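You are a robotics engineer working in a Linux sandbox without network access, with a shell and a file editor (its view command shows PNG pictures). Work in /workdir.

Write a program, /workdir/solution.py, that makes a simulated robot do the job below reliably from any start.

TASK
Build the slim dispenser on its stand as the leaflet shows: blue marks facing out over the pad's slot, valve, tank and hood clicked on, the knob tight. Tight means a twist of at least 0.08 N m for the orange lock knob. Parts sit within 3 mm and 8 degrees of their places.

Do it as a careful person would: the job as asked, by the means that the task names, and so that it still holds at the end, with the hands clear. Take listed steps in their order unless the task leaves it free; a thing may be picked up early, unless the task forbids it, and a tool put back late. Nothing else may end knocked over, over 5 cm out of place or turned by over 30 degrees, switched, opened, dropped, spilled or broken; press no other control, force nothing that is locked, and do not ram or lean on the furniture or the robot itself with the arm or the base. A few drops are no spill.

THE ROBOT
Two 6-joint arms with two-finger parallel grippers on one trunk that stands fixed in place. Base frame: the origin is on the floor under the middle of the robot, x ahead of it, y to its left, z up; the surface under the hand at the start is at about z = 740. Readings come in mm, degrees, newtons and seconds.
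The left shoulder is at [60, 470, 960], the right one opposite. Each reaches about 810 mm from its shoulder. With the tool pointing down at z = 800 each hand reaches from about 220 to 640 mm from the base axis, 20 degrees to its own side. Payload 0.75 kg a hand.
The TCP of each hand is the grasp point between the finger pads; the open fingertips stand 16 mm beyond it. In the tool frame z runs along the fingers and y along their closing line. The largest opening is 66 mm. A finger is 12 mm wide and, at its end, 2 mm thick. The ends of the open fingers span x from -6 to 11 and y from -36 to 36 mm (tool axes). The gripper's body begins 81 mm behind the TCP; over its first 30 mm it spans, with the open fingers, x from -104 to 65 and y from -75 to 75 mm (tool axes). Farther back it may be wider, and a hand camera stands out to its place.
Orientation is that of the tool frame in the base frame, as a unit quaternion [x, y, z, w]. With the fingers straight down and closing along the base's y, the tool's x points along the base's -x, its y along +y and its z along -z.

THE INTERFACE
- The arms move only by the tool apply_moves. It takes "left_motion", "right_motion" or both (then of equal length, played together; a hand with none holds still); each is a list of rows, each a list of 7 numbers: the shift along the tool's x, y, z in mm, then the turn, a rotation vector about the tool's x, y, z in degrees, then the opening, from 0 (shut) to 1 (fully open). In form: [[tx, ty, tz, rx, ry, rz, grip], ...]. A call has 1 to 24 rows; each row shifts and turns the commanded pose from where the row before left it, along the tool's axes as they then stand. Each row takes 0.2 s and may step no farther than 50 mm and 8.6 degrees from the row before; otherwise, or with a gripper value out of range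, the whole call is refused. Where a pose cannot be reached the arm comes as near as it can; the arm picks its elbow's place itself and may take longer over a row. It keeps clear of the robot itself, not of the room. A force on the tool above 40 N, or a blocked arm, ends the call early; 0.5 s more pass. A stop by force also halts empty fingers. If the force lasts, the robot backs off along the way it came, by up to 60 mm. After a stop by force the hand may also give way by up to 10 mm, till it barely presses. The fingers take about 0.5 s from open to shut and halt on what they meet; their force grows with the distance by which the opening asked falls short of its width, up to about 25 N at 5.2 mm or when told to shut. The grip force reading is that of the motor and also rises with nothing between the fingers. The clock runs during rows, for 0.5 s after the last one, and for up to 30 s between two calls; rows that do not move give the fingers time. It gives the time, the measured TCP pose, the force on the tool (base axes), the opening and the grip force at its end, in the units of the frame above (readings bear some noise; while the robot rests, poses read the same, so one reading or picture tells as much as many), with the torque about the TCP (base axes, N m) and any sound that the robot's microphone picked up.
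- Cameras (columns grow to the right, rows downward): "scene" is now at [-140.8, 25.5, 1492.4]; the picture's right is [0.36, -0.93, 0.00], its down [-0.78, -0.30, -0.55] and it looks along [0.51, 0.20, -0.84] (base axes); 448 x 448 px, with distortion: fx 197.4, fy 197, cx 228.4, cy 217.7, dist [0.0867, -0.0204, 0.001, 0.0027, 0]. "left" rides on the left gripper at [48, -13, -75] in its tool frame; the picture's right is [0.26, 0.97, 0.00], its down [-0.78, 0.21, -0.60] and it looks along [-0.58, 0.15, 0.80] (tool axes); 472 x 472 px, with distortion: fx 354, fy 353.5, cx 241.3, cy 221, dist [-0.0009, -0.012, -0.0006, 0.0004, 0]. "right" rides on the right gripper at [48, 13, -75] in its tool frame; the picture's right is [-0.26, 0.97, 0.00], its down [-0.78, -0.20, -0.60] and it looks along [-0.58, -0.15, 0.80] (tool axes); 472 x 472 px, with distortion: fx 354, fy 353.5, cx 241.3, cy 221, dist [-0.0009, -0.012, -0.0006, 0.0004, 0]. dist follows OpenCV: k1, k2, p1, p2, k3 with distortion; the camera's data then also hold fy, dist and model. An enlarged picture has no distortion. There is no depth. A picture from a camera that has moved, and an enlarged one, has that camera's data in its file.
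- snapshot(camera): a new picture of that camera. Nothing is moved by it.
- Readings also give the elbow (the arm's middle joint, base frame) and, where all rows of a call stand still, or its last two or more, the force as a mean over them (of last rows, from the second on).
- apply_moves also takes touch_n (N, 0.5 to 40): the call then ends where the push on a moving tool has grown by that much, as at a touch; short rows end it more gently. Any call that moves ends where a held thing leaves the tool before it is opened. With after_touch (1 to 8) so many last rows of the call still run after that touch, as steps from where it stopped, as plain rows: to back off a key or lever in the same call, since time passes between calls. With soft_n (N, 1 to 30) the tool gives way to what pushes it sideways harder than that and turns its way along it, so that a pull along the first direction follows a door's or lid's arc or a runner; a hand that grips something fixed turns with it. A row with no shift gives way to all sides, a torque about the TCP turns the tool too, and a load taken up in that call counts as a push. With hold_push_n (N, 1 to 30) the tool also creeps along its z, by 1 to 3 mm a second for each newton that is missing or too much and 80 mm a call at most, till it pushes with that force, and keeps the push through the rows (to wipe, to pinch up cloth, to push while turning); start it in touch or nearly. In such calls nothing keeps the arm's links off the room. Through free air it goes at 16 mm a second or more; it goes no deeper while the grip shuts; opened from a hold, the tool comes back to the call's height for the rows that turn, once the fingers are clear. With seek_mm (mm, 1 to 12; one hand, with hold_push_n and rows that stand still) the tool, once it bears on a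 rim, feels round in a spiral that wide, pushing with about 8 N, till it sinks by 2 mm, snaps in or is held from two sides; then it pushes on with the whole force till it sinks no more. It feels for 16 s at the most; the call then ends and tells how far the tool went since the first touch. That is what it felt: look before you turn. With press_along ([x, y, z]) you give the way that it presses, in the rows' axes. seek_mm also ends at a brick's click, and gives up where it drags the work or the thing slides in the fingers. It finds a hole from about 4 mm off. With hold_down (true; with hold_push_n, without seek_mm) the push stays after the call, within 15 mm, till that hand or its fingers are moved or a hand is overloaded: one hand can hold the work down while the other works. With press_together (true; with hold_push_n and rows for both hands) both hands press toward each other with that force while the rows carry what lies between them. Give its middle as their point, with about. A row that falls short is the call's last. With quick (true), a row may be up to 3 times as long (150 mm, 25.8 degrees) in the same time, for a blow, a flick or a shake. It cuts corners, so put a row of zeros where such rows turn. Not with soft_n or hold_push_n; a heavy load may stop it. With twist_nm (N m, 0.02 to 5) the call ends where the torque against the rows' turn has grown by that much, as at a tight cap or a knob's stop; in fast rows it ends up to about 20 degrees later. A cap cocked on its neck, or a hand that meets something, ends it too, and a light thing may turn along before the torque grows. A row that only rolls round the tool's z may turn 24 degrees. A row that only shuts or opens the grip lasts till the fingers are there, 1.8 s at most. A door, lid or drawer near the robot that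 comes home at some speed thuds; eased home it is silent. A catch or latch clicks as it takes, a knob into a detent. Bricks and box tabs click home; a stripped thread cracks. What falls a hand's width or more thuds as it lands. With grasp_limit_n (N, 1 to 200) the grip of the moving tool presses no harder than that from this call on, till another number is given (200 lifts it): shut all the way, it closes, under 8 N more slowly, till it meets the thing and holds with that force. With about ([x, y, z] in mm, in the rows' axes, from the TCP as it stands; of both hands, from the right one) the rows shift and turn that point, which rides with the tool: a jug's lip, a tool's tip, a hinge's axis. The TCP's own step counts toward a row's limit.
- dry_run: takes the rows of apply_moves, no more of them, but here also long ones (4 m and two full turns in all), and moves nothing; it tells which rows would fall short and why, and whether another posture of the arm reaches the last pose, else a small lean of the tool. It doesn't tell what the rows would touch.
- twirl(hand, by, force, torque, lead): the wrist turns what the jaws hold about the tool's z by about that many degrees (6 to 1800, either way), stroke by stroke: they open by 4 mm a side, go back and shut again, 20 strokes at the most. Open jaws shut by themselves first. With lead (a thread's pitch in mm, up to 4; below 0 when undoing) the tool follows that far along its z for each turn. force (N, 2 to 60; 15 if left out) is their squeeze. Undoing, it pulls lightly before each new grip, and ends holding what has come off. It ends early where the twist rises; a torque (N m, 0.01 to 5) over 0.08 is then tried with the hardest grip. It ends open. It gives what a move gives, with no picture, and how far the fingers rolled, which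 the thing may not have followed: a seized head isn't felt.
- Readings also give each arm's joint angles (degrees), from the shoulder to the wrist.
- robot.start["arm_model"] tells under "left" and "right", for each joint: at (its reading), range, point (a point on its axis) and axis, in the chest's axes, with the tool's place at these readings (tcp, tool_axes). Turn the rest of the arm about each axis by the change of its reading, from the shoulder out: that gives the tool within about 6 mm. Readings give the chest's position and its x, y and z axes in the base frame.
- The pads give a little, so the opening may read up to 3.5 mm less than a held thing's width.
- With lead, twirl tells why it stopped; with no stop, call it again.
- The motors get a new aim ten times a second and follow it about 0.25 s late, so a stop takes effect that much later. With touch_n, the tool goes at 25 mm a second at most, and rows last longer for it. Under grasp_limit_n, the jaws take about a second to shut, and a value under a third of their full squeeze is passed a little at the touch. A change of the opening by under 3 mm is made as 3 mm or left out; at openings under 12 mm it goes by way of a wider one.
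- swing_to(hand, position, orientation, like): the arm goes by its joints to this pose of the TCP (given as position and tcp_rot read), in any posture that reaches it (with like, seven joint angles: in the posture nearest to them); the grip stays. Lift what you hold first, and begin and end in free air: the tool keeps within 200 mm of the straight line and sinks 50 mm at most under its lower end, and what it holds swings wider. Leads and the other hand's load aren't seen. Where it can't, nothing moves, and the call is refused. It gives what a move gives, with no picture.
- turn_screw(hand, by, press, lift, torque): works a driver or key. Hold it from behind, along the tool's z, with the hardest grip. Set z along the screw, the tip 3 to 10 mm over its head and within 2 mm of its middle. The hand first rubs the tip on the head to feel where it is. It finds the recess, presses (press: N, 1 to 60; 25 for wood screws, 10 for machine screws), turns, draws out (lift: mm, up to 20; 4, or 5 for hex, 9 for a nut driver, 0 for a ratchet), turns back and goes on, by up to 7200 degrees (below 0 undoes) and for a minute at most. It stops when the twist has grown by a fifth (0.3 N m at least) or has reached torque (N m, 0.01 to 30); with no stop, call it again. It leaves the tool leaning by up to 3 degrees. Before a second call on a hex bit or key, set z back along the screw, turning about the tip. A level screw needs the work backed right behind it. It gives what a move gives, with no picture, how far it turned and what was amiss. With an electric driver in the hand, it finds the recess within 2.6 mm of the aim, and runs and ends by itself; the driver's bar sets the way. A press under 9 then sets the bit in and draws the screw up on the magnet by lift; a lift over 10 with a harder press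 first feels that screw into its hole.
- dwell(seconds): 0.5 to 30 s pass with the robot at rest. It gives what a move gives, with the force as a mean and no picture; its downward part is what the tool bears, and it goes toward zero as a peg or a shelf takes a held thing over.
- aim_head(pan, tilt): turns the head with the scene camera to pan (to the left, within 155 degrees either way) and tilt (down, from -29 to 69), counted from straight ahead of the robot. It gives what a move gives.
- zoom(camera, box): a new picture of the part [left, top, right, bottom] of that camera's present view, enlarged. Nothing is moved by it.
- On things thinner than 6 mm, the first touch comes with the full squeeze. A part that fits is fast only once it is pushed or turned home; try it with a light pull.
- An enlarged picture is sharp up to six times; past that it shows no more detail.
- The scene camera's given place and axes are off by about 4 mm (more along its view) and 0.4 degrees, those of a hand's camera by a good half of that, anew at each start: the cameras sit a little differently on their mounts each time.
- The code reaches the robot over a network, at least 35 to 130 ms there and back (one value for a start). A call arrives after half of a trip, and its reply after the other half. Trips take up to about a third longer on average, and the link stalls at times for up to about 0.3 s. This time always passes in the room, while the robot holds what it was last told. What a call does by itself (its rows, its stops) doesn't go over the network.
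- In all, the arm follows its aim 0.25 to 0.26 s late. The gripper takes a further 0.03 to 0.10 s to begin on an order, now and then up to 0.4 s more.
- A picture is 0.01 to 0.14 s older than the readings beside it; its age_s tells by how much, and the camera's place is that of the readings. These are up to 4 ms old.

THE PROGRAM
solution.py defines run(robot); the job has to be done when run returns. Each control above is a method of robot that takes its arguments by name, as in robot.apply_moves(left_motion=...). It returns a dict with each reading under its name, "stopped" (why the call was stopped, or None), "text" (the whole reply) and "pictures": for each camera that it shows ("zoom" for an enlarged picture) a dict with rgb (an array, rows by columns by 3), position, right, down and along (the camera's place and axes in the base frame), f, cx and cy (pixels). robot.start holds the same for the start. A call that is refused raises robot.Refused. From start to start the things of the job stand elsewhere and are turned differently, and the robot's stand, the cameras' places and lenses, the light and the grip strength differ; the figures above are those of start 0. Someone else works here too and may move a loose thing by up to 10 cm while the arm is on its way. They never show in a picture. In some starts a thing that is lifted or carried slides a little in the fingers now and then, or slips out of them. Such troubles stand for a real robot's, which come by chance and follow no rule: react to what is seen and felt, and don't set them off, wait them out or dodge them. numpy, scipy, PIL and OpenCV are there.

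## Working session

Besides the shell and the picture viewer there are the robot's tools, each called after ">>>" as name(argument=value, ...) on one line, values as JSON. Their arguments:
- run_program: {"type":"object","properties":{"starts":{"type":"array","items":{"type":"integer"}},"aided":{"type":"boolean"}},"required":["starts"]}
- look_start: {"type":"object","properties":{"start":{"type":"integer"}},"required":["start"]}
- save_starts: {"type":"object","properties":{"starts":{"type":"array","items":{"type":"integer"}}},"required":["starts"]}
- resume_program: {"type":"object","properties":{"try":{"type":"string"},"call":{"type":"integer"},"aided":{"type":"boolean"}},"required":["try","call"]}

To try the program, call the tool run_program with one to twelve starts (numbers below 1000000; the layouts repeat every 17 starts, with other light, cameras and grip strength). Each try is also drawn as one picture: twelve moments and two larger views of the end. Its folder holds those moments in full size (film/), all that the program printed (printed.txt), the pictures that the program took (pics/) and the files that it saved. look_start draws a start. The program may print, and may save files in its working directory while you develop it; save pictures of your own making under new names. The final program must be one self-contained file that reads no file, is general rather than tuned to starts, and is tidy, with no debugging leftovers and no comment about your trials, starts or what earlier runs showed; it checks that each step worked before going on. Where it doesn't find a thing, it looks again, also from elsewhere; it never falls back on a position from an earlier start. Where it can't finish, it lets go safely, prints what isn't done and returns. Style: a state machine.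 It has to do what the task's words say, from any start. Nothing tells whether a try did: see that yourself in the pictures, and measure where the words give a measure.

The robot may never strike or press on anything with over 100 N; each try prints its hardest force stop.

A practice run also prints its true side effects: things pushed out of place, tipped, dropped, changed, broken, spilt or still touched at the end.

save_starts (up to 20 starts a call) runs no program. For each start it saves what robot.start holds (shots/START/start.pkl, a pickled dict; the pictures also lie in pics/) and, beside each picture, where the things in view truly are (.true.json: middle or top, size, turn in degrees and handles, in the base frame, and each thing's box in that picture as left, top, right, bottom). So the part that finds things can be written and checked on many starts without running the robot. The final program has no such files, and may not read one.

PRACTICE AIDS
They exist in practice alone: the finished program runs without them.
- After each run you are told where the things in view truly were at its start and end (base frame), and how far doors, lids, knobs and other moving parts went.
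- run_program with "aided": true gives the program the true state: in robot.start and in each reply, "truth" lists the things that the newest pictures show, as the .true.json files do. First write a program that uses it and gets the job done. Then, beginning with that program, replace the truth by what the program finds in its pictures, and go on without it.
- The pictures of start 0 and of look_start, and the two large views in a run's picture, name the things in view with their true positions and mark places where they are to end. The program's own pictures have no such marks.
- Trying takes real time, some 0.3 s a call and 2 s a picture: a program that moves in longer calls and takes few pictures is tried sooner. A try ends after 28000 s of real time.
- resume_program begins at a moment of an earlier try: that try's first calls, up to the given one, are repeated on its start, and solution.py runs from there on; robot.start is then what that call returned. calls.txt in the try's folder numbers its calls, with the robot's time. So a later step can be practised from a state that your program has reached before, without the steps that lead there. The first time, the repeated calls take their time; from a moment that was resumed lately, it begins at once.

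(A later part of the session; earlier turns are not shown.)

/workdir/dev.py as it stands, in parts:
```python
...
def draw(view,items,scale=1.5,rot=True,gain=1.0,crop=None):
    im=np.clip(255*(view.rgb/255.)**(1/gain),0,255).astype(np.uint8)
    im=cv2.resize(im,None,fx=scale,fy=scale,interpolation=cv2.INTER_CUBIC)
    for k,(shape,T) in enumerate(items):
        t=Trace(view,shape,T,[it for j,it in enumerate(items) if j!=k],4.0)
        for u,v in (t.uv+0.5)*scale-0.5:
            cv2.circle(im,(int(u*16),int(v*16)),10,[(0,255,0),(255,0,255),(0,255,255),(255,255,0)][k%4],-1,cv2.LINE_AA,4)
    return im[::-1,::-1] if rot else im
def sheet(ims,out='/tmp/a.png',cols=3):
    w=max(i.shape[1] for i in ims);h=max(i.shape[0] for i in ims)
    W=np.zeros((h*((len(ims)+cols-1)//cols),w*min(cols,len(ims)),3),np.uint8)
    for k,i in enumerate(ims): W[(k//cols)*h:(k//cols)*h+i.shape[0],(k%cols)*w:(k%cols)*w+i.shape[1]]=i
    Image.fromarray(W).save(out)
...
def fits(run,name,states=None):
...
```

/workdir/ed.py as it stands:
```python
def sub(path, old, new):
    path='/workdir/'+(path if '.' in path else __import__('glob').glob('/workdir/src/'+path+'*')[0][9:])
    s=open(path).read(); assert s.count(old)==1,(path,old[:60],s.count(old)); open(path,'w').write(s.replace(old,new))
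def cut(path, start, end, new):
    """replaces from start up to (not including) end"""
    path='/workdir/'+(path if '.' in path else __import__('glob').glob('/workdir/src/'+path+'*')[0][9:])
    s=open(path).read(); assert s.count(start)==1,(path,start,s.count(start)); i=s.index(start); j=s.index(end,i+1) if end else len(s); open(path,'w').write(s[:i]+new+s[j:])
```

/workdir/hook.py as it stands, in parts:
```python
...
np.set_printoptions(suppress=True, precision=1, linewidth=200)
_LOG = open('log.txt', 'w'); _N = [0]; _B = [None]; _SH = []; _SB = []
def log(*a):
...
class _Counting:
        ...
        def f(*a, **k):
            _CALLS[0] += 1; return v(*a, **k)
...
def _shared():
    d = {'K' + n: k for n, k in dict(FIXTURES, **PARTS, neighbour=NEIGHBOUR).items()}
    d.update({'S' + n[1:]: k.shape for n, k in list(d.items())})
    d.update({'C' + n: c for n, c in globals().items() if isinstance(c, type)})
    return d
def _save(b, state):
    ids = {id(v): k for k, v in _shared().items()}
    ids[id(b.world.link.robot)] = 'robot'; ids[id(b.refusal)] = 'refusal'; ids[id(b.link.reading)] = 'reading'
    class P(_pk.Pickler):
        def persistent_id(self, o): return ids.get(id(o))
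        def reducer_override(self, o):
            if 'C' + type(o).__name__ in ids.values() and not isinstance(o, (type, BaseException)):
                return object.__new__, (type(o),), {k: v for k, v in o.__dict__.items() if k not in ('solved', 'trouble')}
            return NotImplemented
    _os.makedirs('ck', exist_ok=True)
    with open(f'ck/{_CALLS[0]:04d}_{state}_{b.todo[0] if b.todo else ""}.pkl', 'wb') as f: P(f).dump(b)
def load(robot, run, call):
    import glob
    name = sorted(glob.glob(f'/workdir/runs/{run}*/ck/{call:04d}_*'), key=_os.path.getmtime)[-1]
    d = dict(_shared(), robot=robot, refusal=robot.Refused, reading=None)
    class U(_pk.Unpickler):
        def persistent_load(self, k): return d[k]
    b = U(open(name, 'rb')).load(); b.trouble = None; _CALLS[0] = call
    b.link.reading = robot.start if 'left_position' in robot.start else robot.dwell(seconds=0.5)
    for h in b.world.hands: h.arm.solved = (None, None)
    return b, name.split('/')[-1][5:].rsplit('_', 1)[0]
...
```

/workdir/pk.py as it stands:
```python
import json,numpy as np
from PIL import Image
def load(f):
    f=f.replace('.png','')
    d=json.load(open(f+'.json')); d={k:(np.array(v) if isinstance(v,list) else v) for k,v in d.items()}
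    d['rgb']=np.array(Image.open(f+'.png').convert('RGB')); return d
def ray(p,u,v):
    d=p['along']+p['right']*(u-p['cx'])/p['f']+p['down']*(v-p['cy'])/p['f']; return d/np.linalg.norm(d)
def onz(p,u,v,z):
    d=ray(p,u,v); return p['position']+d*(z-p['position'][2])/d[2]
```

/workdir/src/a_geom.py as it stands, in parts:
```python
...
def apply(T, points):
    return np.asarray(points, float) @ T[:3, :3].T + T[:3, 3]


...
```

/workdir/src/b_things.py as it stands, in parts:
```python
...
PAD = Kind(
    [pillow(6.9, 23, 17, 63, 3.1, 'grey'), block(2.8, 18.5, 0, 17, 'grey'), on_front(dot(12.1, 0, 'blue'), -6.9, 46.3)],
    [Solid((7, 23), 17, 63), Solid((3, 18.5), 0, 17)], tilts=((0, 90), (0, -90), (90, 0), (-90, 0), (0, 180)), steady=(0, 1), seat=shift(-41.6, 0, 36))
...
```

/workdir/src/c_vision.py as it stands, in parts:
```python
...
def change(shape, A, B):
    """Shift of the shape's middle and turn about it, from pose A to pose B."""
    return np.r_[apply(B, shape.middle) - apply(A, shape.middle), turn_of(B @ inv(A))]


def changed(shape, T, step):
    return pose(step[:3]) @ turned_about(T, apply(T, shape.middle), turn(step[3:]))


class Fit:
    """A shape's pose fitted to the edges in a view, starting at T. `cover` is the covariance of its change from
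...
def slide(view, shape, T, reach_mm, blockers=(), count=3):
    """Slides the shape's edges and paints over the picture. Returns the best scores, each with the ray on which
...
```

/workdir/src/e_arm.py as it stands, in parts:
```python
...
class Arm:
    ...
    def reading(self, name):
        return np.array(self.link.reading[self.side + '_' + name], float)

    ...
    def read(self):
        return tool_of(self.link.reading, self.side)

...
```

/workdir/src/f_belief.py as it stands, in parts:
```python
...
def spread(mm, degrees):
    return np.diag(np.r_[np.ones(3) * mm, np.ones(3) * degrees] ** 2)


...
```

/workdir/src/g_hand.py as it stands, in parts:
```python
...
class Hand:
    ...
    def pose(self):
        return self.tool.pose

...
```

View /tmp/a.png

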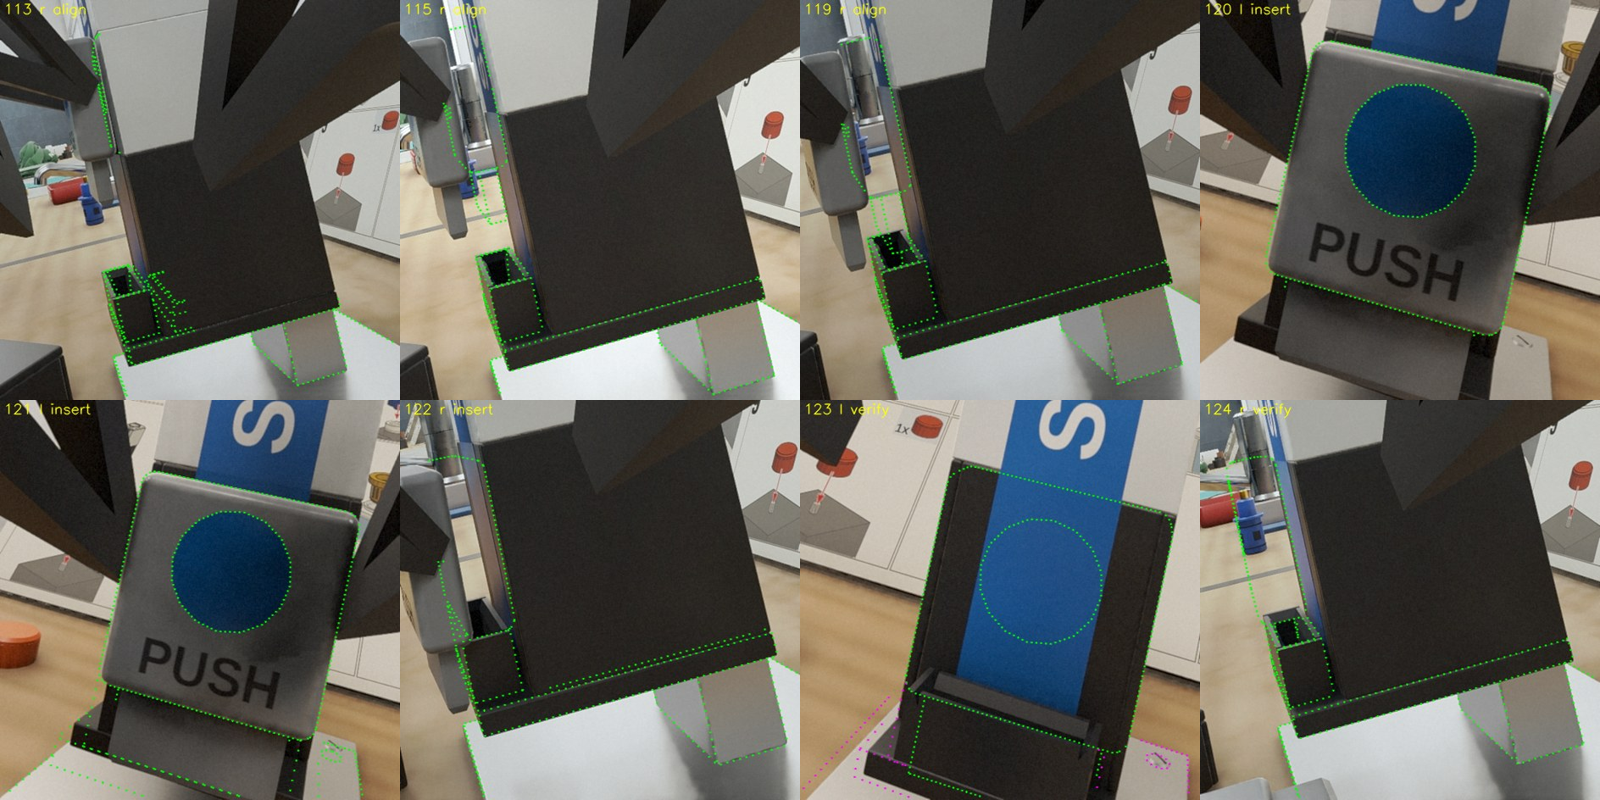

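```bash
cd /workdir && cat src/c_vision.py; sed -n '/def fits/,/^def [a-z]*(/p' dev.py
```

```text
# --------------------------------------------------------------------------- pictures

PAINTS = dict(                          # ranges of hue, saturation and value
    blue=((203, 236), (0.36, 2), (0.15, 2)), brown=((10, 29), (0.3, 0.72), (0.05, 0.52)),
    dark=((-99, 999), (-1, 0.48), (-1, 0.5)), grey=((-99, 999), (-1, 0.24), (0.26, 0.82)),
    steel=((-99, 999), (-1, 0.23), (0.2, 2)), white=((-99, 999), (-1, 0.25), (0.45, 2)),
    orange=((10, 31), (0.64, 2), (0.33, 2)), red=((-12, 10), (0.55, 2), (0.15, 2)),
    yellow=((32, 60), (0.65, 2), (0.15, 2)), wood=((28, 47), (0.22, 0.66), (0.3, 2)))
SHRINK = 3                              # coarse searches run on a picture this many times smaller


def agreement(hsv, paint, slack=0.0):
    """How well colours agree with a paint, from 0 to 1. Slack allows for deep shade and coloured light."""
    low, high = np.array(PAINTS[paint], np.float32).T
    inside = np.minimum(hsv - low + np.float32([8, 0.15, 0.3]) * slack, high - hsv + np.float32([8, 0.15, 0]) * slack)
    return np.clip(inside / np.float32([4, 0.08, 0.08]) + 0.5, 0, 1).min(-1)


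class Fixed:
    def __init__(self, T):
        self.pose = T


class View:
    """One picture without distortion; `frame.pose` tells where its camera is."""

    def __init__(self, picture, frame=None):
        self.rgb = np.ascontiguousarray(picture['rgb'])
        self.f, self.centre = float(picture['f']), np.array([picture['cx'], picture['cy']], float)
        self.size = np.array(self.rgb.shape[1::-1])
        self.frame = frame or Fixed(camera_of(picture))
        self.soft = cv2.GaussianBlur(self.rgb.astype(np.float32), (0, 0), 0.8)
        self.hsv = cv2.cvtColor(self.soft / 255, cv2.COLOR_RGB2HSV)
        self.hsv[..., 0] = wrap(self.hsv[..., 0] - 120) + 120
        self.maps = {}

    @property
    def camera(self):
        return self.frame.pose

    @property
    def eye(self):
        return self.camera[:3, 3]

    def project(self, points):
        local = apply(inv(self.camera), points)
        depth = np.maximum(local[..., 2], 1.0)
        return self.centre + self.f * local[..., :2] / depth[..., None], depth

    def ray(self, uv):
        return self.camera[:3, :3] @ unit(np.r_[(np.asarray(uv) - self.centre) / self.f, 1])

    def at_height(self, uv, z):
        ray = self.ray(uv)
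        return self.eye + ray * (z - self.eye[2]) / min(ray[2], -0.01)

    def within(self, uv, margin=3):
        return ((uv > margin) & (uv < self.size - 1 - margin)).all(-1)

    def paint(self, name):
        if name not in self.maps:
            self.maps[name] = agreement(self.hsv, name)
        return self.maps[name]

    def colours(self, uv):
        u, v = uv.round().astype(int).T
        return self.hsv[v, u]

    def coarse(self, name):
        """A shrunken map with a blank border, of a paint or of the edges across one of eight directions."""
        if ('coarse', name) not in self.maps:
            found = self.edge_maps() if name not in PAINTS else {name: shrunk(self.paint(name))}
            self.maps.update({('coarse', key): np.pad(m, 200) for key, m in found.items()})
        return self.maps['coarse', name]

    def edge_maps(self):
        small = shrunk(np.sqrt(self.soft + 4) * 16)
        gx, gy = cv2.Sobel(small, cv2.CV_32F, 1, 0) / 8, cv2.Sobel(small, cv2.CV_32F, 0, 1) / 8
        best = (gx ** 2 + gy ** 2).argmax(2)[..., None]
        gx, gy = np.take_along_axis(gx, best, 2)[..., 0], np.take_along_axis(gy, best, 2)[..., 0]
        power, way = gx ** 2 + gy ** 2, np.arctan2(gy, gx)
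        power = power / (power + 4.0 ** 2)
        return {k: cv2.GaussianBlur(power * (np.cos(way - k * np.pi / 8) ** 6 - 0.22), (0, 0), 0.8) for k in range(8)}


def blocked(eye, points, blockers):
    """Which points lie behind any of the blockers, given as pairs of shape and pose."""
    hidden = np.zeros(len(points), bool)
    for shape, T in blockers:
        source, local = apply(inv(T), eye), apply(inv(T), points)
        rays = local - source
        share = np.clip(rays @ (shape.middle - source) / (rays ** 2).sum(1), 0, 1)
        near = ~hidden & (np.linalg.norm(source + share[:, None] * rays - shape.middle, axis=1) < shape.radius)
        if near.any():
            hidden[near] = shape.hides(source, local[near])
    return hidden


def shrunk(image):
    rows, columns = np.array(image.shape[:2]) // SHRINK
    return cv2.resize(image[:rows * SHRINK, :columns * SHRINK], (columns, rows), interpolation=cv2.INTER_AREA)


def camera_of(picture):
    u, _, vt = np.linalg.svd(np.c_[picture['right'], picture['down'], picture['along']])
    return pose(picture['position'], u @ vt)


def joined(tiles):
    """One picture out of several enlarged parts of the same view."""
    f = np.mean([t['f'] for t in tiles])
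    corners = np.array([[(0 - t['cx'], 0 - t['cy']), np.array(t['rgb'].shape[1::-1]) - (t['cx'], t['cy'])] for t in tiles])
    corners = corners * f / np.array([t['f'] for t in tiles])[:, None, None]
    low, high = corners[:, 0].min(0), corners[:, 1].max(0)
    rgb = np.zeros((*(high - low).astype(int)[::-1], 3), np.uint8)
    for tile, corner in zip(tiles, corners[:, 0]):
        cv2.warpAffine(tile['rgb'], np.c_[np.eye(2) * f / tile['f'], corner - low], rgb.shape[1::-1], rgb,
                       cv2.INTER_LINEAR, cv2.BORDER_TRANSPARENT)
    return dict(tiles[0], rgb=rgb, f=f, cx=-low[0], cy=-low[1])


# --------------------------------------------------------------------------- fitting shapes to pictures

class Trace:
    """The visible edges of a shape in one view, with the picture's edges found near them."""

    def __init__(self, view, shape, T, blockers=(), spacing=5.0, margin=3):
        eye = apply(inv(T), view.eye)
        depth = np.linalg.norm(eye - shape.middle)
        self.edges, self.shares = shape.edge_samples(eye, max(spacing * depth / view.f, shape.radius / 45))
        points, ways = shape.on_edges(self.edges, self.shares)
        own = ~shape.hides(eye, points)
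        keep = own & view.within(view.project(apply(T, points))[0], margin)
        keep[keep] = ~blocked(view.eye, apply(T, points[keep]), blockers)
        self.share_seen = keep.sum() / max(own.sum(), 1)
        self.view, self.points, self.ways = view, points[keep], ways[keep]
        self.edges, self.shares = self.edges[keep], self.shares[keep]
        self.place(T)

    def place(self, T):
        self.uv = self.view.project(apply(T, self.points))[0]
        along = self.view.project(apply(T, self.points + 0.1 * self.ways))[0] - self.uv
        self.along = along / np.maximum(np.linalg.norm(along, axis=1), 1e-9)[:, None]
        self.across = self.along[:, ::-1] * (1, -1)

    def search(self, reach, keep=4):
        """Finds the strongest steps in colour across each edge, up to `reach` pixels from it."""
        steps = np.arange(-reach - 2, reach + 3, dtype=float)
        grid = self.uv[:, None] + steps[None, :, None] * self.across[:, None]
        profile = sum(cv2.remap(self.view.soft, (grid + t * self.along[:, None]).astype(np.float32), None,
                                cv2.INTER_LINEAR, borderMode=cv2.BORDER_REPLICATE) for t in (-3, -1.5, 0, 1.5, 3)) / 5
        slope = np.linalg.norm(profile[:, 2:] - profile[:, :-2], axis=2) / 2
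        left, mid, right = slope[:, :-2], slope[:, 1:-1], slope[:, 2:]
        peaks = np.where((mid >= left) & (mid > right), mid, 0) * 8 / np.sqrt(profile[:, 2:-2].mean(2) + 4)
        best = np.argsort(-peaks, axis=1)[:, :keep]
        fine = (left - right) / np.minimum(2 * (left - 2 * mid + right), -1e-6)
        self.offsets = steps[2:-2][best] + np.clip(np.take_along_axis(fine, best, 1), -0.5, 0.5)
        height = np.take_along_axis(peaks, best, 1)
        self.strength = height ** 2 / (height ** 2 + 3.0 ** 2) * np.sqrt(height / np.maximum(height[:, :1], 1e-6))

    def errors(self, points, scale):
        """Signed distances in pixels from the projected points to the likeliest found edges, and their weights."""
        moved_by = np.einsum('ij,ij->i', self.view.project(points)[0] - self.uv, self.across)
        errors = self.offsets - moved_by[:, None]
        weights = self.strength / (1 + (errors / scale) ** 2) ** 2
        best = weights.argmax(1)[:, None]
        return np.take_along_axis(errors, best, 1)[:, 0], np.take_along_axis(weights, best, 1)[:, 0]

    def slopes(self, points, pivot):
        """Change of those distances per mm of shift and per degree of turn about the pivot."""
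        camera = self.view.camera
        local = apply(inv(camera), points)
        g = np.c_[self.across, -np.einsum('ij,ij->i', self.across, local[:, :2]) / local[:, 2]]
        g = (g * self.view.f / local[:, 2:]) @ camera[:3, :3].T
        return np.c_[g, np.radians(np.cross(points - pivot, g))]


def painted(view, shape, T, blockers, count=80):
    """Pixels that should show the shape's faces, with their paints."""
    points, paints = shape.face_samples(apply(inv(T), view.eye), count)
    points = apply(T, points)
    keep = ~blocked(view.eye, points, blockers)
    return view.project(points[keep])[0], paints[keep]


def change(shape, A, B):
    """Shift of the shape's middle and turn about it, from pose A to pose B."""
    return np.r_[apply(B, shape.middle) - apply(A, shape.middle), turn_of(B @ inv(A))]


def changed(shape, T, step):
    return pose(step[:3]) @ turned_about(T, apply(T, shape.middle), turn(step[3:]))


class Fit:
    """A shape's pose fitted to the edges in a view, starting at T. `cover` is the covariance of its change from
    the prior pose. `weight` and `pull` hold what the picture alone says, as a quadratic about the result."""

    def __init__(self, view, shape, T, cover, prior=None, blockers=(), reaches=(10, 6, 4, 2)):
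        prior = T if prior is None else prior
        stiffness = np.linalg.inv(cover + np.eye(6) * 1e-6)
        self.pose, self.score, self.likeness, self.share_seen = T, 0.0, 0.0, 0.0
        self.edges = self.paint = 0.0
        per_mm = view.f / view.project(apply(T, shape.middle))[1]
        for i, reach in enumerate(reaches):
            if i % 2 == 0:
                trace = Trace(view, shape, T, blockers)
            if len(trace.points) < 12:
                return
            trace.place(T)
            trace.search(reach)
            for scale in (0.8, 0.6, 0.4, 0.4):
                points = apply(T, trace.points)
                errors, weights = trace.errors(points, max(reach * scale, 0.25 * per_mm, 1.0))
                J = trace.slopes(points, apply(T, shape.middle))
                weights = weights / ((0.6 * reach) ** 2 + (0.3 * per_mm) ** 2)
                self.weight, pull = J.T @ (J * weights[:, None]), J.T @ (errors * weights)
                step = np.linalg.solve(stiffness + self.weight, pull - stiffness @ change(shape, prior, T))
                T, self.pull = changed(shape, T, step), pull - self.weight @ step
        self.pose, self.share_seen = T, trace.share_seen
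        self.edges = float(trace.errors(apply(T, trace.points), max(2.0, 0.45 * per_mm))[1].mean())
        spots, paints = painted(view, shape, T, blockers)
        inside = view.within(spots, 0)
        colours, paints = view.colours(spots[inside]), paints[inside]
        strict, self.paint = (sum(agreement(colours[paints == paint], paint, slack).sum() for paint in set(paints))
                              / max(len(paints), 1) for slack in (0.0, 1.0))
        self.score = self.edges * min(1.0, strict + 0.2)
        self.likeness = self.edges * min(1.0, self.paint + 0.4)


def slide(view, shape, T, reach_mm, blockers=(), count=3):
    """Slides the shape's edges and paints over the picture. Returns the best scores, each with the ray on which
    the shape's middle then lies."""
    uv, depth = view.project(apply(T, shape.middle))
    reach = int(min(reach_mm * view.f / depth / SHRINK, 60)) + 1
    trace = Trace(view, shape, T, blockers, 6.0, -reach * SHRINK // 2)
    spots, paints = painted(view, shape, T, blockers, 50)
    if len(trace.points) < 10 or not len(spots):
        return []
    ways = np.round(np.arctan2(trace.across[:, 1], trace.across[:, 0]) / np.pi * 8).astype(int) % 8
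    score = np.zeros((2 * reach + 1,) * 2, np.float32)
    for places, names, weight in ((trace.uv, ways, 1.0), (spots, paints, 0.5)):
        corners = np.round(np.clip(places + 0.5, -300, view.size + 300) / SHRINK - 0.5).astype(int) + 200 - reach
        for (u, v), name in zip(corners, names):
            score += view.coarse(name)[v:v + 2 * reach + 1, u:u + 2 * reach + 1] * (weight / len(names))
    found = []
    for _ in range(count):
        v, u = np.unravel_index(score.argmax(), score.shape)
        found.append((float(score[v, u]) * trace.share_seen ** 0.3, view.ray(uv + (np.array([u, v]) - reach) * SHRINK)))
        score[max(v - 3, 0):v + 4, max(u - 3, 0):u + 4] = -1
    return found


def blobs(view, paint, size, height, allowed, blockers, count):
    """Places at that height where a patch of the paint, about that many mm across, stands out."""
    depth = np.linalg.norm(view.at_height(view.size / 2, height) - view.eye)
    sigma = 0.3 * size * view.f / depth / SHRINK
    small = view.paint(paint).copy()
    for shape, T in blockers:
        for quad in view.project(apply(T, shape.quads))[0]:
            cv2.fillConvexPoly(small, quad.round().astype(np.int32), 0)
    small = shrunk(small)
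    strength = cv2.GaussianBlur(small, (0, 0), sigma) - 0.6 * cv2.GaussianBlur(small, (0, 0), 2.5 * sigma)
    rows, columns = np.nonzero((strength > 0.06) & (strength == cv2.dilate(strength, np.ones((2 * int(sigma) + 3,) * 2))))
    order = np.argsort(-strength[rows, columns])
    places = [view.at_height((np.array([columns[i], rows[i]]) + 0.5) * SHRINK, height) for i in order]
    return [place for place in places if allowed(place)][:count]


def table_outline(view):
    """The outline of the bench's top in the base frame's x and y."""
    wood = cv2.morphologyEx(shrunk(view.paint('wood')), cv2.MORPH_OPEN, np.ones((5, 5))) > 0.7
    _, labels, sizes, _ = cv2.connectedComponentsWithStats(wood.astype(np.uint8))
    large = 1 + np.nonzero(sizes[1:, cv2.CC_STAT_AREA] > 0.03 * wood.sum())[0]
    corners = cv2.convexHull(np.argwhere(np.isin(labels, large))[:, ::-1].astype(np.int32))[:, 0]
    return np.float32([view.at_height((uv + 0.5) * SHRINK, TABLE)[:2] for uv in corners])


def lying_cover(mm=15.0, degrees=8.0):
    return np.diag([mm, mm, 0.3, 0.1, 0.1, degrees]) ** 2


def best_placed(view, shape, starts, reach_mm, blockers, reaches=(7, 5, 3, 2)):
    """The best fit of a shape that keeps its height and tilt, out of several rough poses."""
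    trials = []
    for T in starts:
        middle = apply(T, shape.middle)
        trials += [(score, pose(view.eye + ray * (middle[2] - view.eye[2]) / ray[2] - middle) @ T)
                   for score, ray in slide(view, shape, T, reach_mm, blockers, 2)]
    trials.sort(key=lambda trial: -trial[0])
    fits = [Fit(view, shape, T, lying_cover(), blockers=blockers, reaches=reaches) for _, T in trials[:6]]
    return max(fits, key=merit, default=None)


def merit(fit):
    return fit.score * min(1.0, 0.4 + fit.share_seen)


def hunt(view, kind, rests, allowed, blockers):
    """Fits for a thing that lies somewhere on the table in one of the given ways, the best first."""
    shape, fits = kind.shape, []
    main = shape.paints == kind.main
    heart = np.average(shape.middles[main], axis=0, weights=shape.areas[main])
    size = np.median(np.ptp(shape.quads[main].reshape(-1, 3), axis=0))
    for rest in rests:
        span = 360 if abs(rest[2, 2]) < 0.99 else 360 // len(kind.turns) if kind.turns else 1
        turned = [spin(z=yaw) @ rest for yaw in range(0, span, 12)]
        for place in blobs(view, kind.main, size, TABLE + apply(rest, heart)[2], allowed, blockers, 6):
            fits.append(best_placed(view, shape, [pose(place - apply(T, heart)) @ T for T in turned], 10 + size / 2, blockers))
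    return sorted((fit for fit in fits if fit and allowed(apply(fit.pose, shape.middle))), key=merit, reverse=True)
def fits(run,name,states=None):
    run=sorted(glob.glob('/workdir/runs/'+run+'*'))[-1]; fs=sorted(glob.glob(run+'/pics/*zoom*.png'),key=lambda f:int(os.path.basename(f).split('_')[0])); out=[]
    K={**PARTS,**FIXTURES,'neighbour':NEIGHBOUR}
    for r in pickle.load(open(run+'/fits.pkl','rb')):
        if r['name']==name and (states is None or r['state'] in states):
            v=View(picview(fs[r['z']]),Fixed(r['camera'])); v.n=r['n']; v.like=r['like']
            v.blockers=[(BODY_SHAPE if n=='BODY' else LIMB_SHAPE if n=='LIMB' else K[n].shape if isinstance(n,str) else finger_shape(n),T) for n,T in r['blockers']]
            out.append([v,r['T']])
    return out
```

```bash
cd /workdir && cat > hs.py <<'EOF'
import sys,glob,pickle,numpy as np,collections
R=collections.defaultdict(list)
for p in sys.argv[1:]:
  for run in glob.glob('runs/'+p+'*'):
    try: rec=pickle.load(open(run+'/fits.pkl','rb'))
    except Exception: continue
    for r in rec: R[r['name']].append(r['like'])
bins=[0,.3,.4,.45,.5,.55,.6,.65,.7,.75,.8,1]
print(' '*9,*[f'{b:4}' for b in bins[:-1]])
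for n,v in R.items(): print(f'{n:9}',*[f'{c:4}' for c in np.histogram(v,bins)[0]])
EOF
python hs.py 020 021 022 023 028 030 031 032 033 037; sed -n 1,60p dev.py | cut -c1-220
```

```text
             0  0.3  0.4 0.45  0.5 0.55  0.6 0.65  0.7 0.75  0.8
tank         5    1    1    4   21   55  100   64   41   70  157
stand        0    2    0    1    2    1    2   10   35   50   64
pad          0    0    1    3    3    0    0    3   20    9   27
holder       0    0    0    0    0    0    0    0    0    0    4
strainer     0    0    0    1    2    2    5   19    9    5    1
rack         0    0    0    0    1    0    1    0    0    0    5
pump         0    0    0    0    1    0    3   20   28   16    1
hood        59    7    1    5   22   18   53  194  114  141  163
knob         3    0    0    0    0    0    0    4    4   14  319
nozzle       0    1    0    2    3    3    3   24   19   12   12
valve        0    0    0    0    0    1    2    9    1    8   23
"""development helpers: loads all src files into one namespace"""
import glob,json,pickle,sys,os
import numpy as np
from PIL import Image
for _f in sorted(glob.glob('/workdir/src/*.py')): exec(compile(open(_f).read(),_f,'exec'))
from pk import load
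def draw(view,items,scale=1.5,rot=True,gain=1.0,crop=None):
    im=np.clip(255*(view.rgb/255.)**(1/gain),0,255).astype(np.uint8)
    im=cv2.resize(im,None,fx=scale,fy=scale,interpolation=cv2.INTER_CUBIC)
    for k,(shape,T) in enumerate(items):
        t=Trace(view,shape,T,[it for j,it in enumerate(items) if j!=k],4.0)
        for u,v in (t.uv+0.5)*scale-0.5:
            cv2.circle(im,(int(u*16),int(v*16)),10,[(0,255,0),(255,0,255),(0,255,255),(255,255,0)][k%4],-1,cv2.LINE_AA,4)
    return im[::-1,::-1] if rot else im
def sheet(ims,out='/tmp/a.png',cols=3):
    w=max(i.shape[1] for i in ims);h=max(i.shape[0] for i in ims)
    W=np.zeros((h*((len(ims)+cols-1)//cols),w*min(cols,len(ims)),3),np.uint8)
    for k,i in enumerate(ims): W[(k//cols)*h:(k//cols)*h+i.shape[0],(k%cols)*w:(k%cols)*w+i.shape[1]]=i
    Image.fromarray(W).save(out)
def bundle(make,par,free,obs,reaches=(8,5,3,2,2),verbose=True,prior=3.0):
    """obs: list of [view,T]; fits dimensions and poses together"""
    par=dict(par); p0=dict(par)
    for reach in reaches:
        shape=make(par)
        tr=[Trace(v,shape,T,getattr(v,'blockers',()),3.0) for v,T in obs]
        for t in tr: t.search(reach)
        for it in range(5):
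            shape=make(par); n=len(free); N=n+6*len(obs)
            H=np.eye(N)*1e-3; g=np.zeros(N)
            for i,k in enumerate(free): H[i,i]+=1/prior**2; g[i]+=(p0[k]-par[k])/prior**2
            alt=[make({**par,k:par[k]+0.01}) for k in free]; sc=[]
            for j,(t,o) in enumerate(zip(tr,obs)):
                T=o[1]; P0=shape.on_edges(t.edges,t.shares)[0]; P=apply(T,P0)
                e,w=t.errors(P,reach*(0.7 if it<2 else 0.4)); Jp=t.slopes(P,apply(T,shape.middle))
                J=np.zeros((len(P),N)); J[:,n+6*j:n+6*j+6]=Jp
                for i,a in enumerate(alt): J[:,i]=np.einsum('ij,ij->i',Jp[:,:3],(a.on_edges(t.edges,t.shares)[0]-P0)@T[:3,:3].T)/0.01
                H+=J.T@(J*w[:,None])/reach**2*4; g+=J.T@(e*w)/reach**2*4; sc.append(t.errors(P,2.0)[1].mean())
            d=np.linalg.solve(H,g)
            for i,k in enumerate(free): par[k]+=d[i]
            for j,o in enumerate(obs):
                s=d[n+6*j:n+6*j+6]; o[1]=pose(s[:3])@turned_about(o[1],apply(o[1],shape.middle),turn(s[3:]))
    if verbose:
        sd=np.sqrt(np.diag(np.linalg.inv(H)))
        print(' '.join(f'{k}={par[k]:.2f}±{sd[i]:.2f}' for i,k in enumerate(free))); print('scores',np.round(sc,2))
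    return par
np.set_printoptions(suppress=True,precision=2,linewidth=170)
def lastrun(): return sorted(glob.glob('/workdir/runs/*'))[-1]
def recs(run=None): return pickle.load(open((run or lastrun())+'/rec.pkl','rb'))
def picview(f):
    j=json.load(open(f.replace('.png','.json'))); j['rgb']=np.array(Image.open(f).convert('RGB')); return j
def fits(run,name,states=None):
    run=sorted(glob.glob('/workdir/runs/'+run+'*'))[-1]; fs=sorted(glob.glob(run+'/pics/*zoom*.png'),key=lambda f:int(os.path.basename(f).split('_')[0])); out=[]
    K={**PARTS,**FIXTURES,'neighbour':NEIGHBOUR}
    for r in pickle.load(open(run+'/fits.pkl','rb')):
        if r['name']==name and (states is None or r['state'] in states):
            v=View(picview(fs[r['z']]),Fixed(r['camera'])); v.n=r['n']; v.like=r['like']
            v.blockers=[(BODY_SHAPE if n=='BODY' else LIMB_SHAPE if n=='LIMB' else K[n].shape if isinstance(n,str) else finger_shape(n),T) for n,T in r['blockers']]
            out.append([v,r['T']])
    return out
```

```bash
cd /workdir && cat > off.py <<'EOF'
"""offline access to checkpoints: b = ck('037_start4', call)"""
import os,glob,sys
_src=''.join(open(f).read() for f in sorted(glob.glob('/workdir/src/*.py')))+open('/workdir/hook.py').read().replace("open('log.txt', 'w')","sys.stdout")
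exec(compile(_src,'all','exec'))
class _R:
    Refused=RuntimeError
def ck(run, call):
    name=sorted(glob.glob(f'/workdir/runs/{run}*/ck/{call:04d}_*'),key=os.path.getmtime)[-1]
    r=_R(); r.start=_pk.load(open(name.replace('/ck/','/ck/r'),'rb')) if os.path.exists(name.replace('/ck/','/ck/r')) else None
    d=dict(_shared(),robot=r,refusal=r.Refused,reading=None)
    class U(_pk.Unpickler):
        def persistent_load(self,k): return d[k]
    b=U(open(name,'rb')).load(); _B[0]=b; b.link.reading=r.start
    for h in b.world.hands: h.arm.solved=(b.link.reading, h.home) if r.start is None else (None,None)
    return b
EOF
python - <<'EOF'
from ed import *
sub('hook.py', "as f: P(f).dump(b)\n", "as f: P(f).dump(b)\n    _pk.dump({k: v for k, v in b.link.reading.items() if k != 'pictures'}, open(f.name.replace('ck/', 'ck/r'), 'wb'))\n")
EOF
ls runs/037_start4/ck | tail -24 | tr '\n' ' '; awk '/^SETBACK the pad/{f=1} f' runs/037_start4/log.txt | grep -i "pad" | head -8 | cut -c1-200
```

```text
0353_plan_pad.pkl 0353_recover_pad.pkl 0353_survey_pad.pkl 0359_plan_pad.pkl 0359_recover_pad.pkl 0359_survey_pad.pkl 0365_plan_pad.pkl 0365_recover_pad.pkl 0365_survey_pad.pkl 0371_plan_pad.pkl 0371_recover_pad.pkl 0371_survey_pad.pkl 0377_plan_pad.pkl 0377_recover_pad.pkl 0377_survey_pad.pkl 0383_plan_pad.pkl 0383_recover_pad.pkl 0383_survey_pad.pkl 0389_plan_pad.pkl 0389_recover_pad.pkl 0389_survey_pad.pkl 0395_plan_pad.pkl 0395_recover_pad.pkl 0395_survey_pad.pkl SETBACK the pad is not on its seat
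      125 False pad s=0.44 p=0.60 v=0.89 d=[-0.9  0.1 -0.6 -0.   0.1  0. ]  seat[-2.6 -2.4  5.4] [-0.4  0.1 -1.1]
      seek pad True (0.85, array([344.4,  59.1, 746.9]), array([-1., -0.,  0.]))
SETBACK no hand can take the pad
      126 True pad s=0.86 p=0.97 v=0.86 d=[ 0.1  0.  -0.2  0.   0.1 -0. ]  seat[  0.6 -26.6 -29.8] [  0.7 -89.9   0.7]
SETBACK no hand can take the pad
      127 True pad s=0.86 p=0.98 v=0.86 d=[ 0.1  0.  -0.2  0.   0.1  0. ]  seat[  0.6 -26.6 -29.8] [  0.7 -89.9   0.7]
SETBACK no hand can take the pad
```

View /workdir/runs/037_start4/v126.jpg

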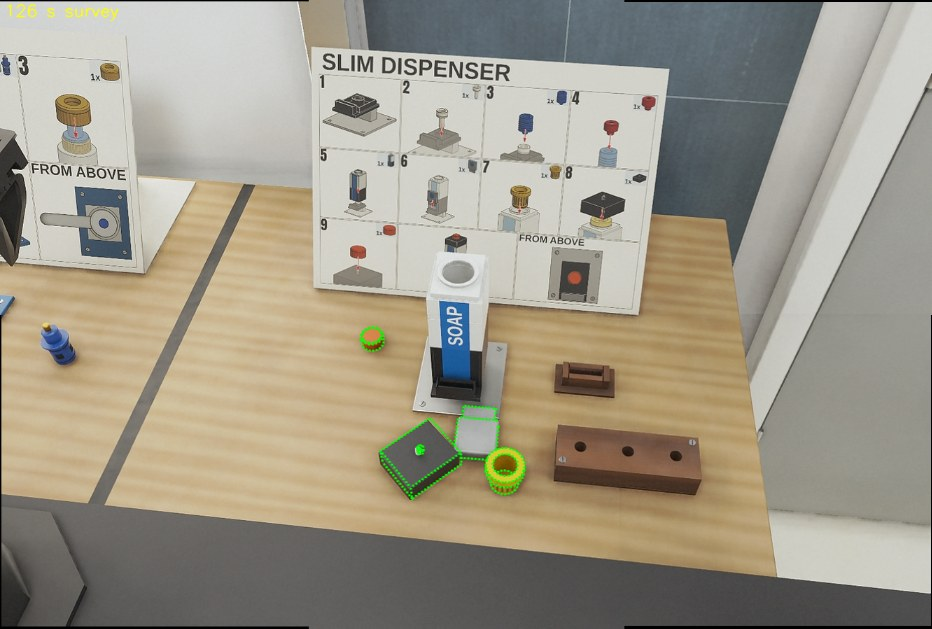

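```bash
cd /workdir && cat > t9.py <<'EOF'
from dev import *
fs=fits('037_start4','pad',['align'])
v,T=[f for f in fs if f[0].n==113][0]
shape=PAD.shape
T0=changed(shape,T,-np.array([14.3,-1.6,-1.1,-.1,.5,-3.3]))
for mm in (3,5,8):
    cover=spread(mm,2.0)*2; middle=apply(T0,shape.middle); depth=np.linalg.norm(middle-v.eye)
    out=[Fit(v,shape,T0,cover,T0,v.blockers,(12,8,6,4,2,2))]
    for sc,ray in slide(v,shape,T0,3*mm*1.41,v.blockers,3):
        out.append(Fit(v,shape,pose(v.eye+ray*depth-middle)@T0,cover,T0,v.blockers,(9,6,4,3,2,2)))
    for f in out: print(mm,round(f.likeness,2),round(f.score,2),round(f.share_seen,2),change(shape,T0,f.pose))
sheet([draw(v,[(shape,f.pose)],1.0) for f in out],cols=4)
EOF
python t9.py
```

```text
3 0.87 0.58 0.87 [ 0.55 -0.15 -0.9   0.03  1.76 -3.59]
3 0.65 0.43 0.79 [ 1.58  1.36 -2.5  -0.31  1.05  0.24]
3 0.78 0.76 0.4 [14.12 -2.31 -0.63  0.97  0.92 -3.74]
3 0.72 0.55 0.78 [-1.38  0.33 -0.72  0.43  0.74  0.57]
5 0.86 0.57 0.87 [ 0.55 -0.14 -0.9   0.03  1.75 -3.57]
5 0.0 0.0 0.0 [18.66 -3.7  18.06  0.    0.    0.  ]
5 0.65 0.44 0.79 [ 1.59  1.39 -2.49 -0.31  0.92  0.35]
5 0.0 0.0 0.0 [18.19 -2.94 10.77  0.    0.    0.  ]
8 0.87 0.58 0.87 [ 0.55 -0.15 -0.91 -0.01  1.77 -3.59]
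8 0.0 0.0 0.0 [18.66 -3.7  18.06  0.    0.    0.  ]
8 0.65 0.43 0.8 [ 1.59  1.4  -2.49 -0.32  0.92  0.35]
8 0.0 0.0 0.0 [18.19 -2.94 10.77  0.    0.    0.  ]
```

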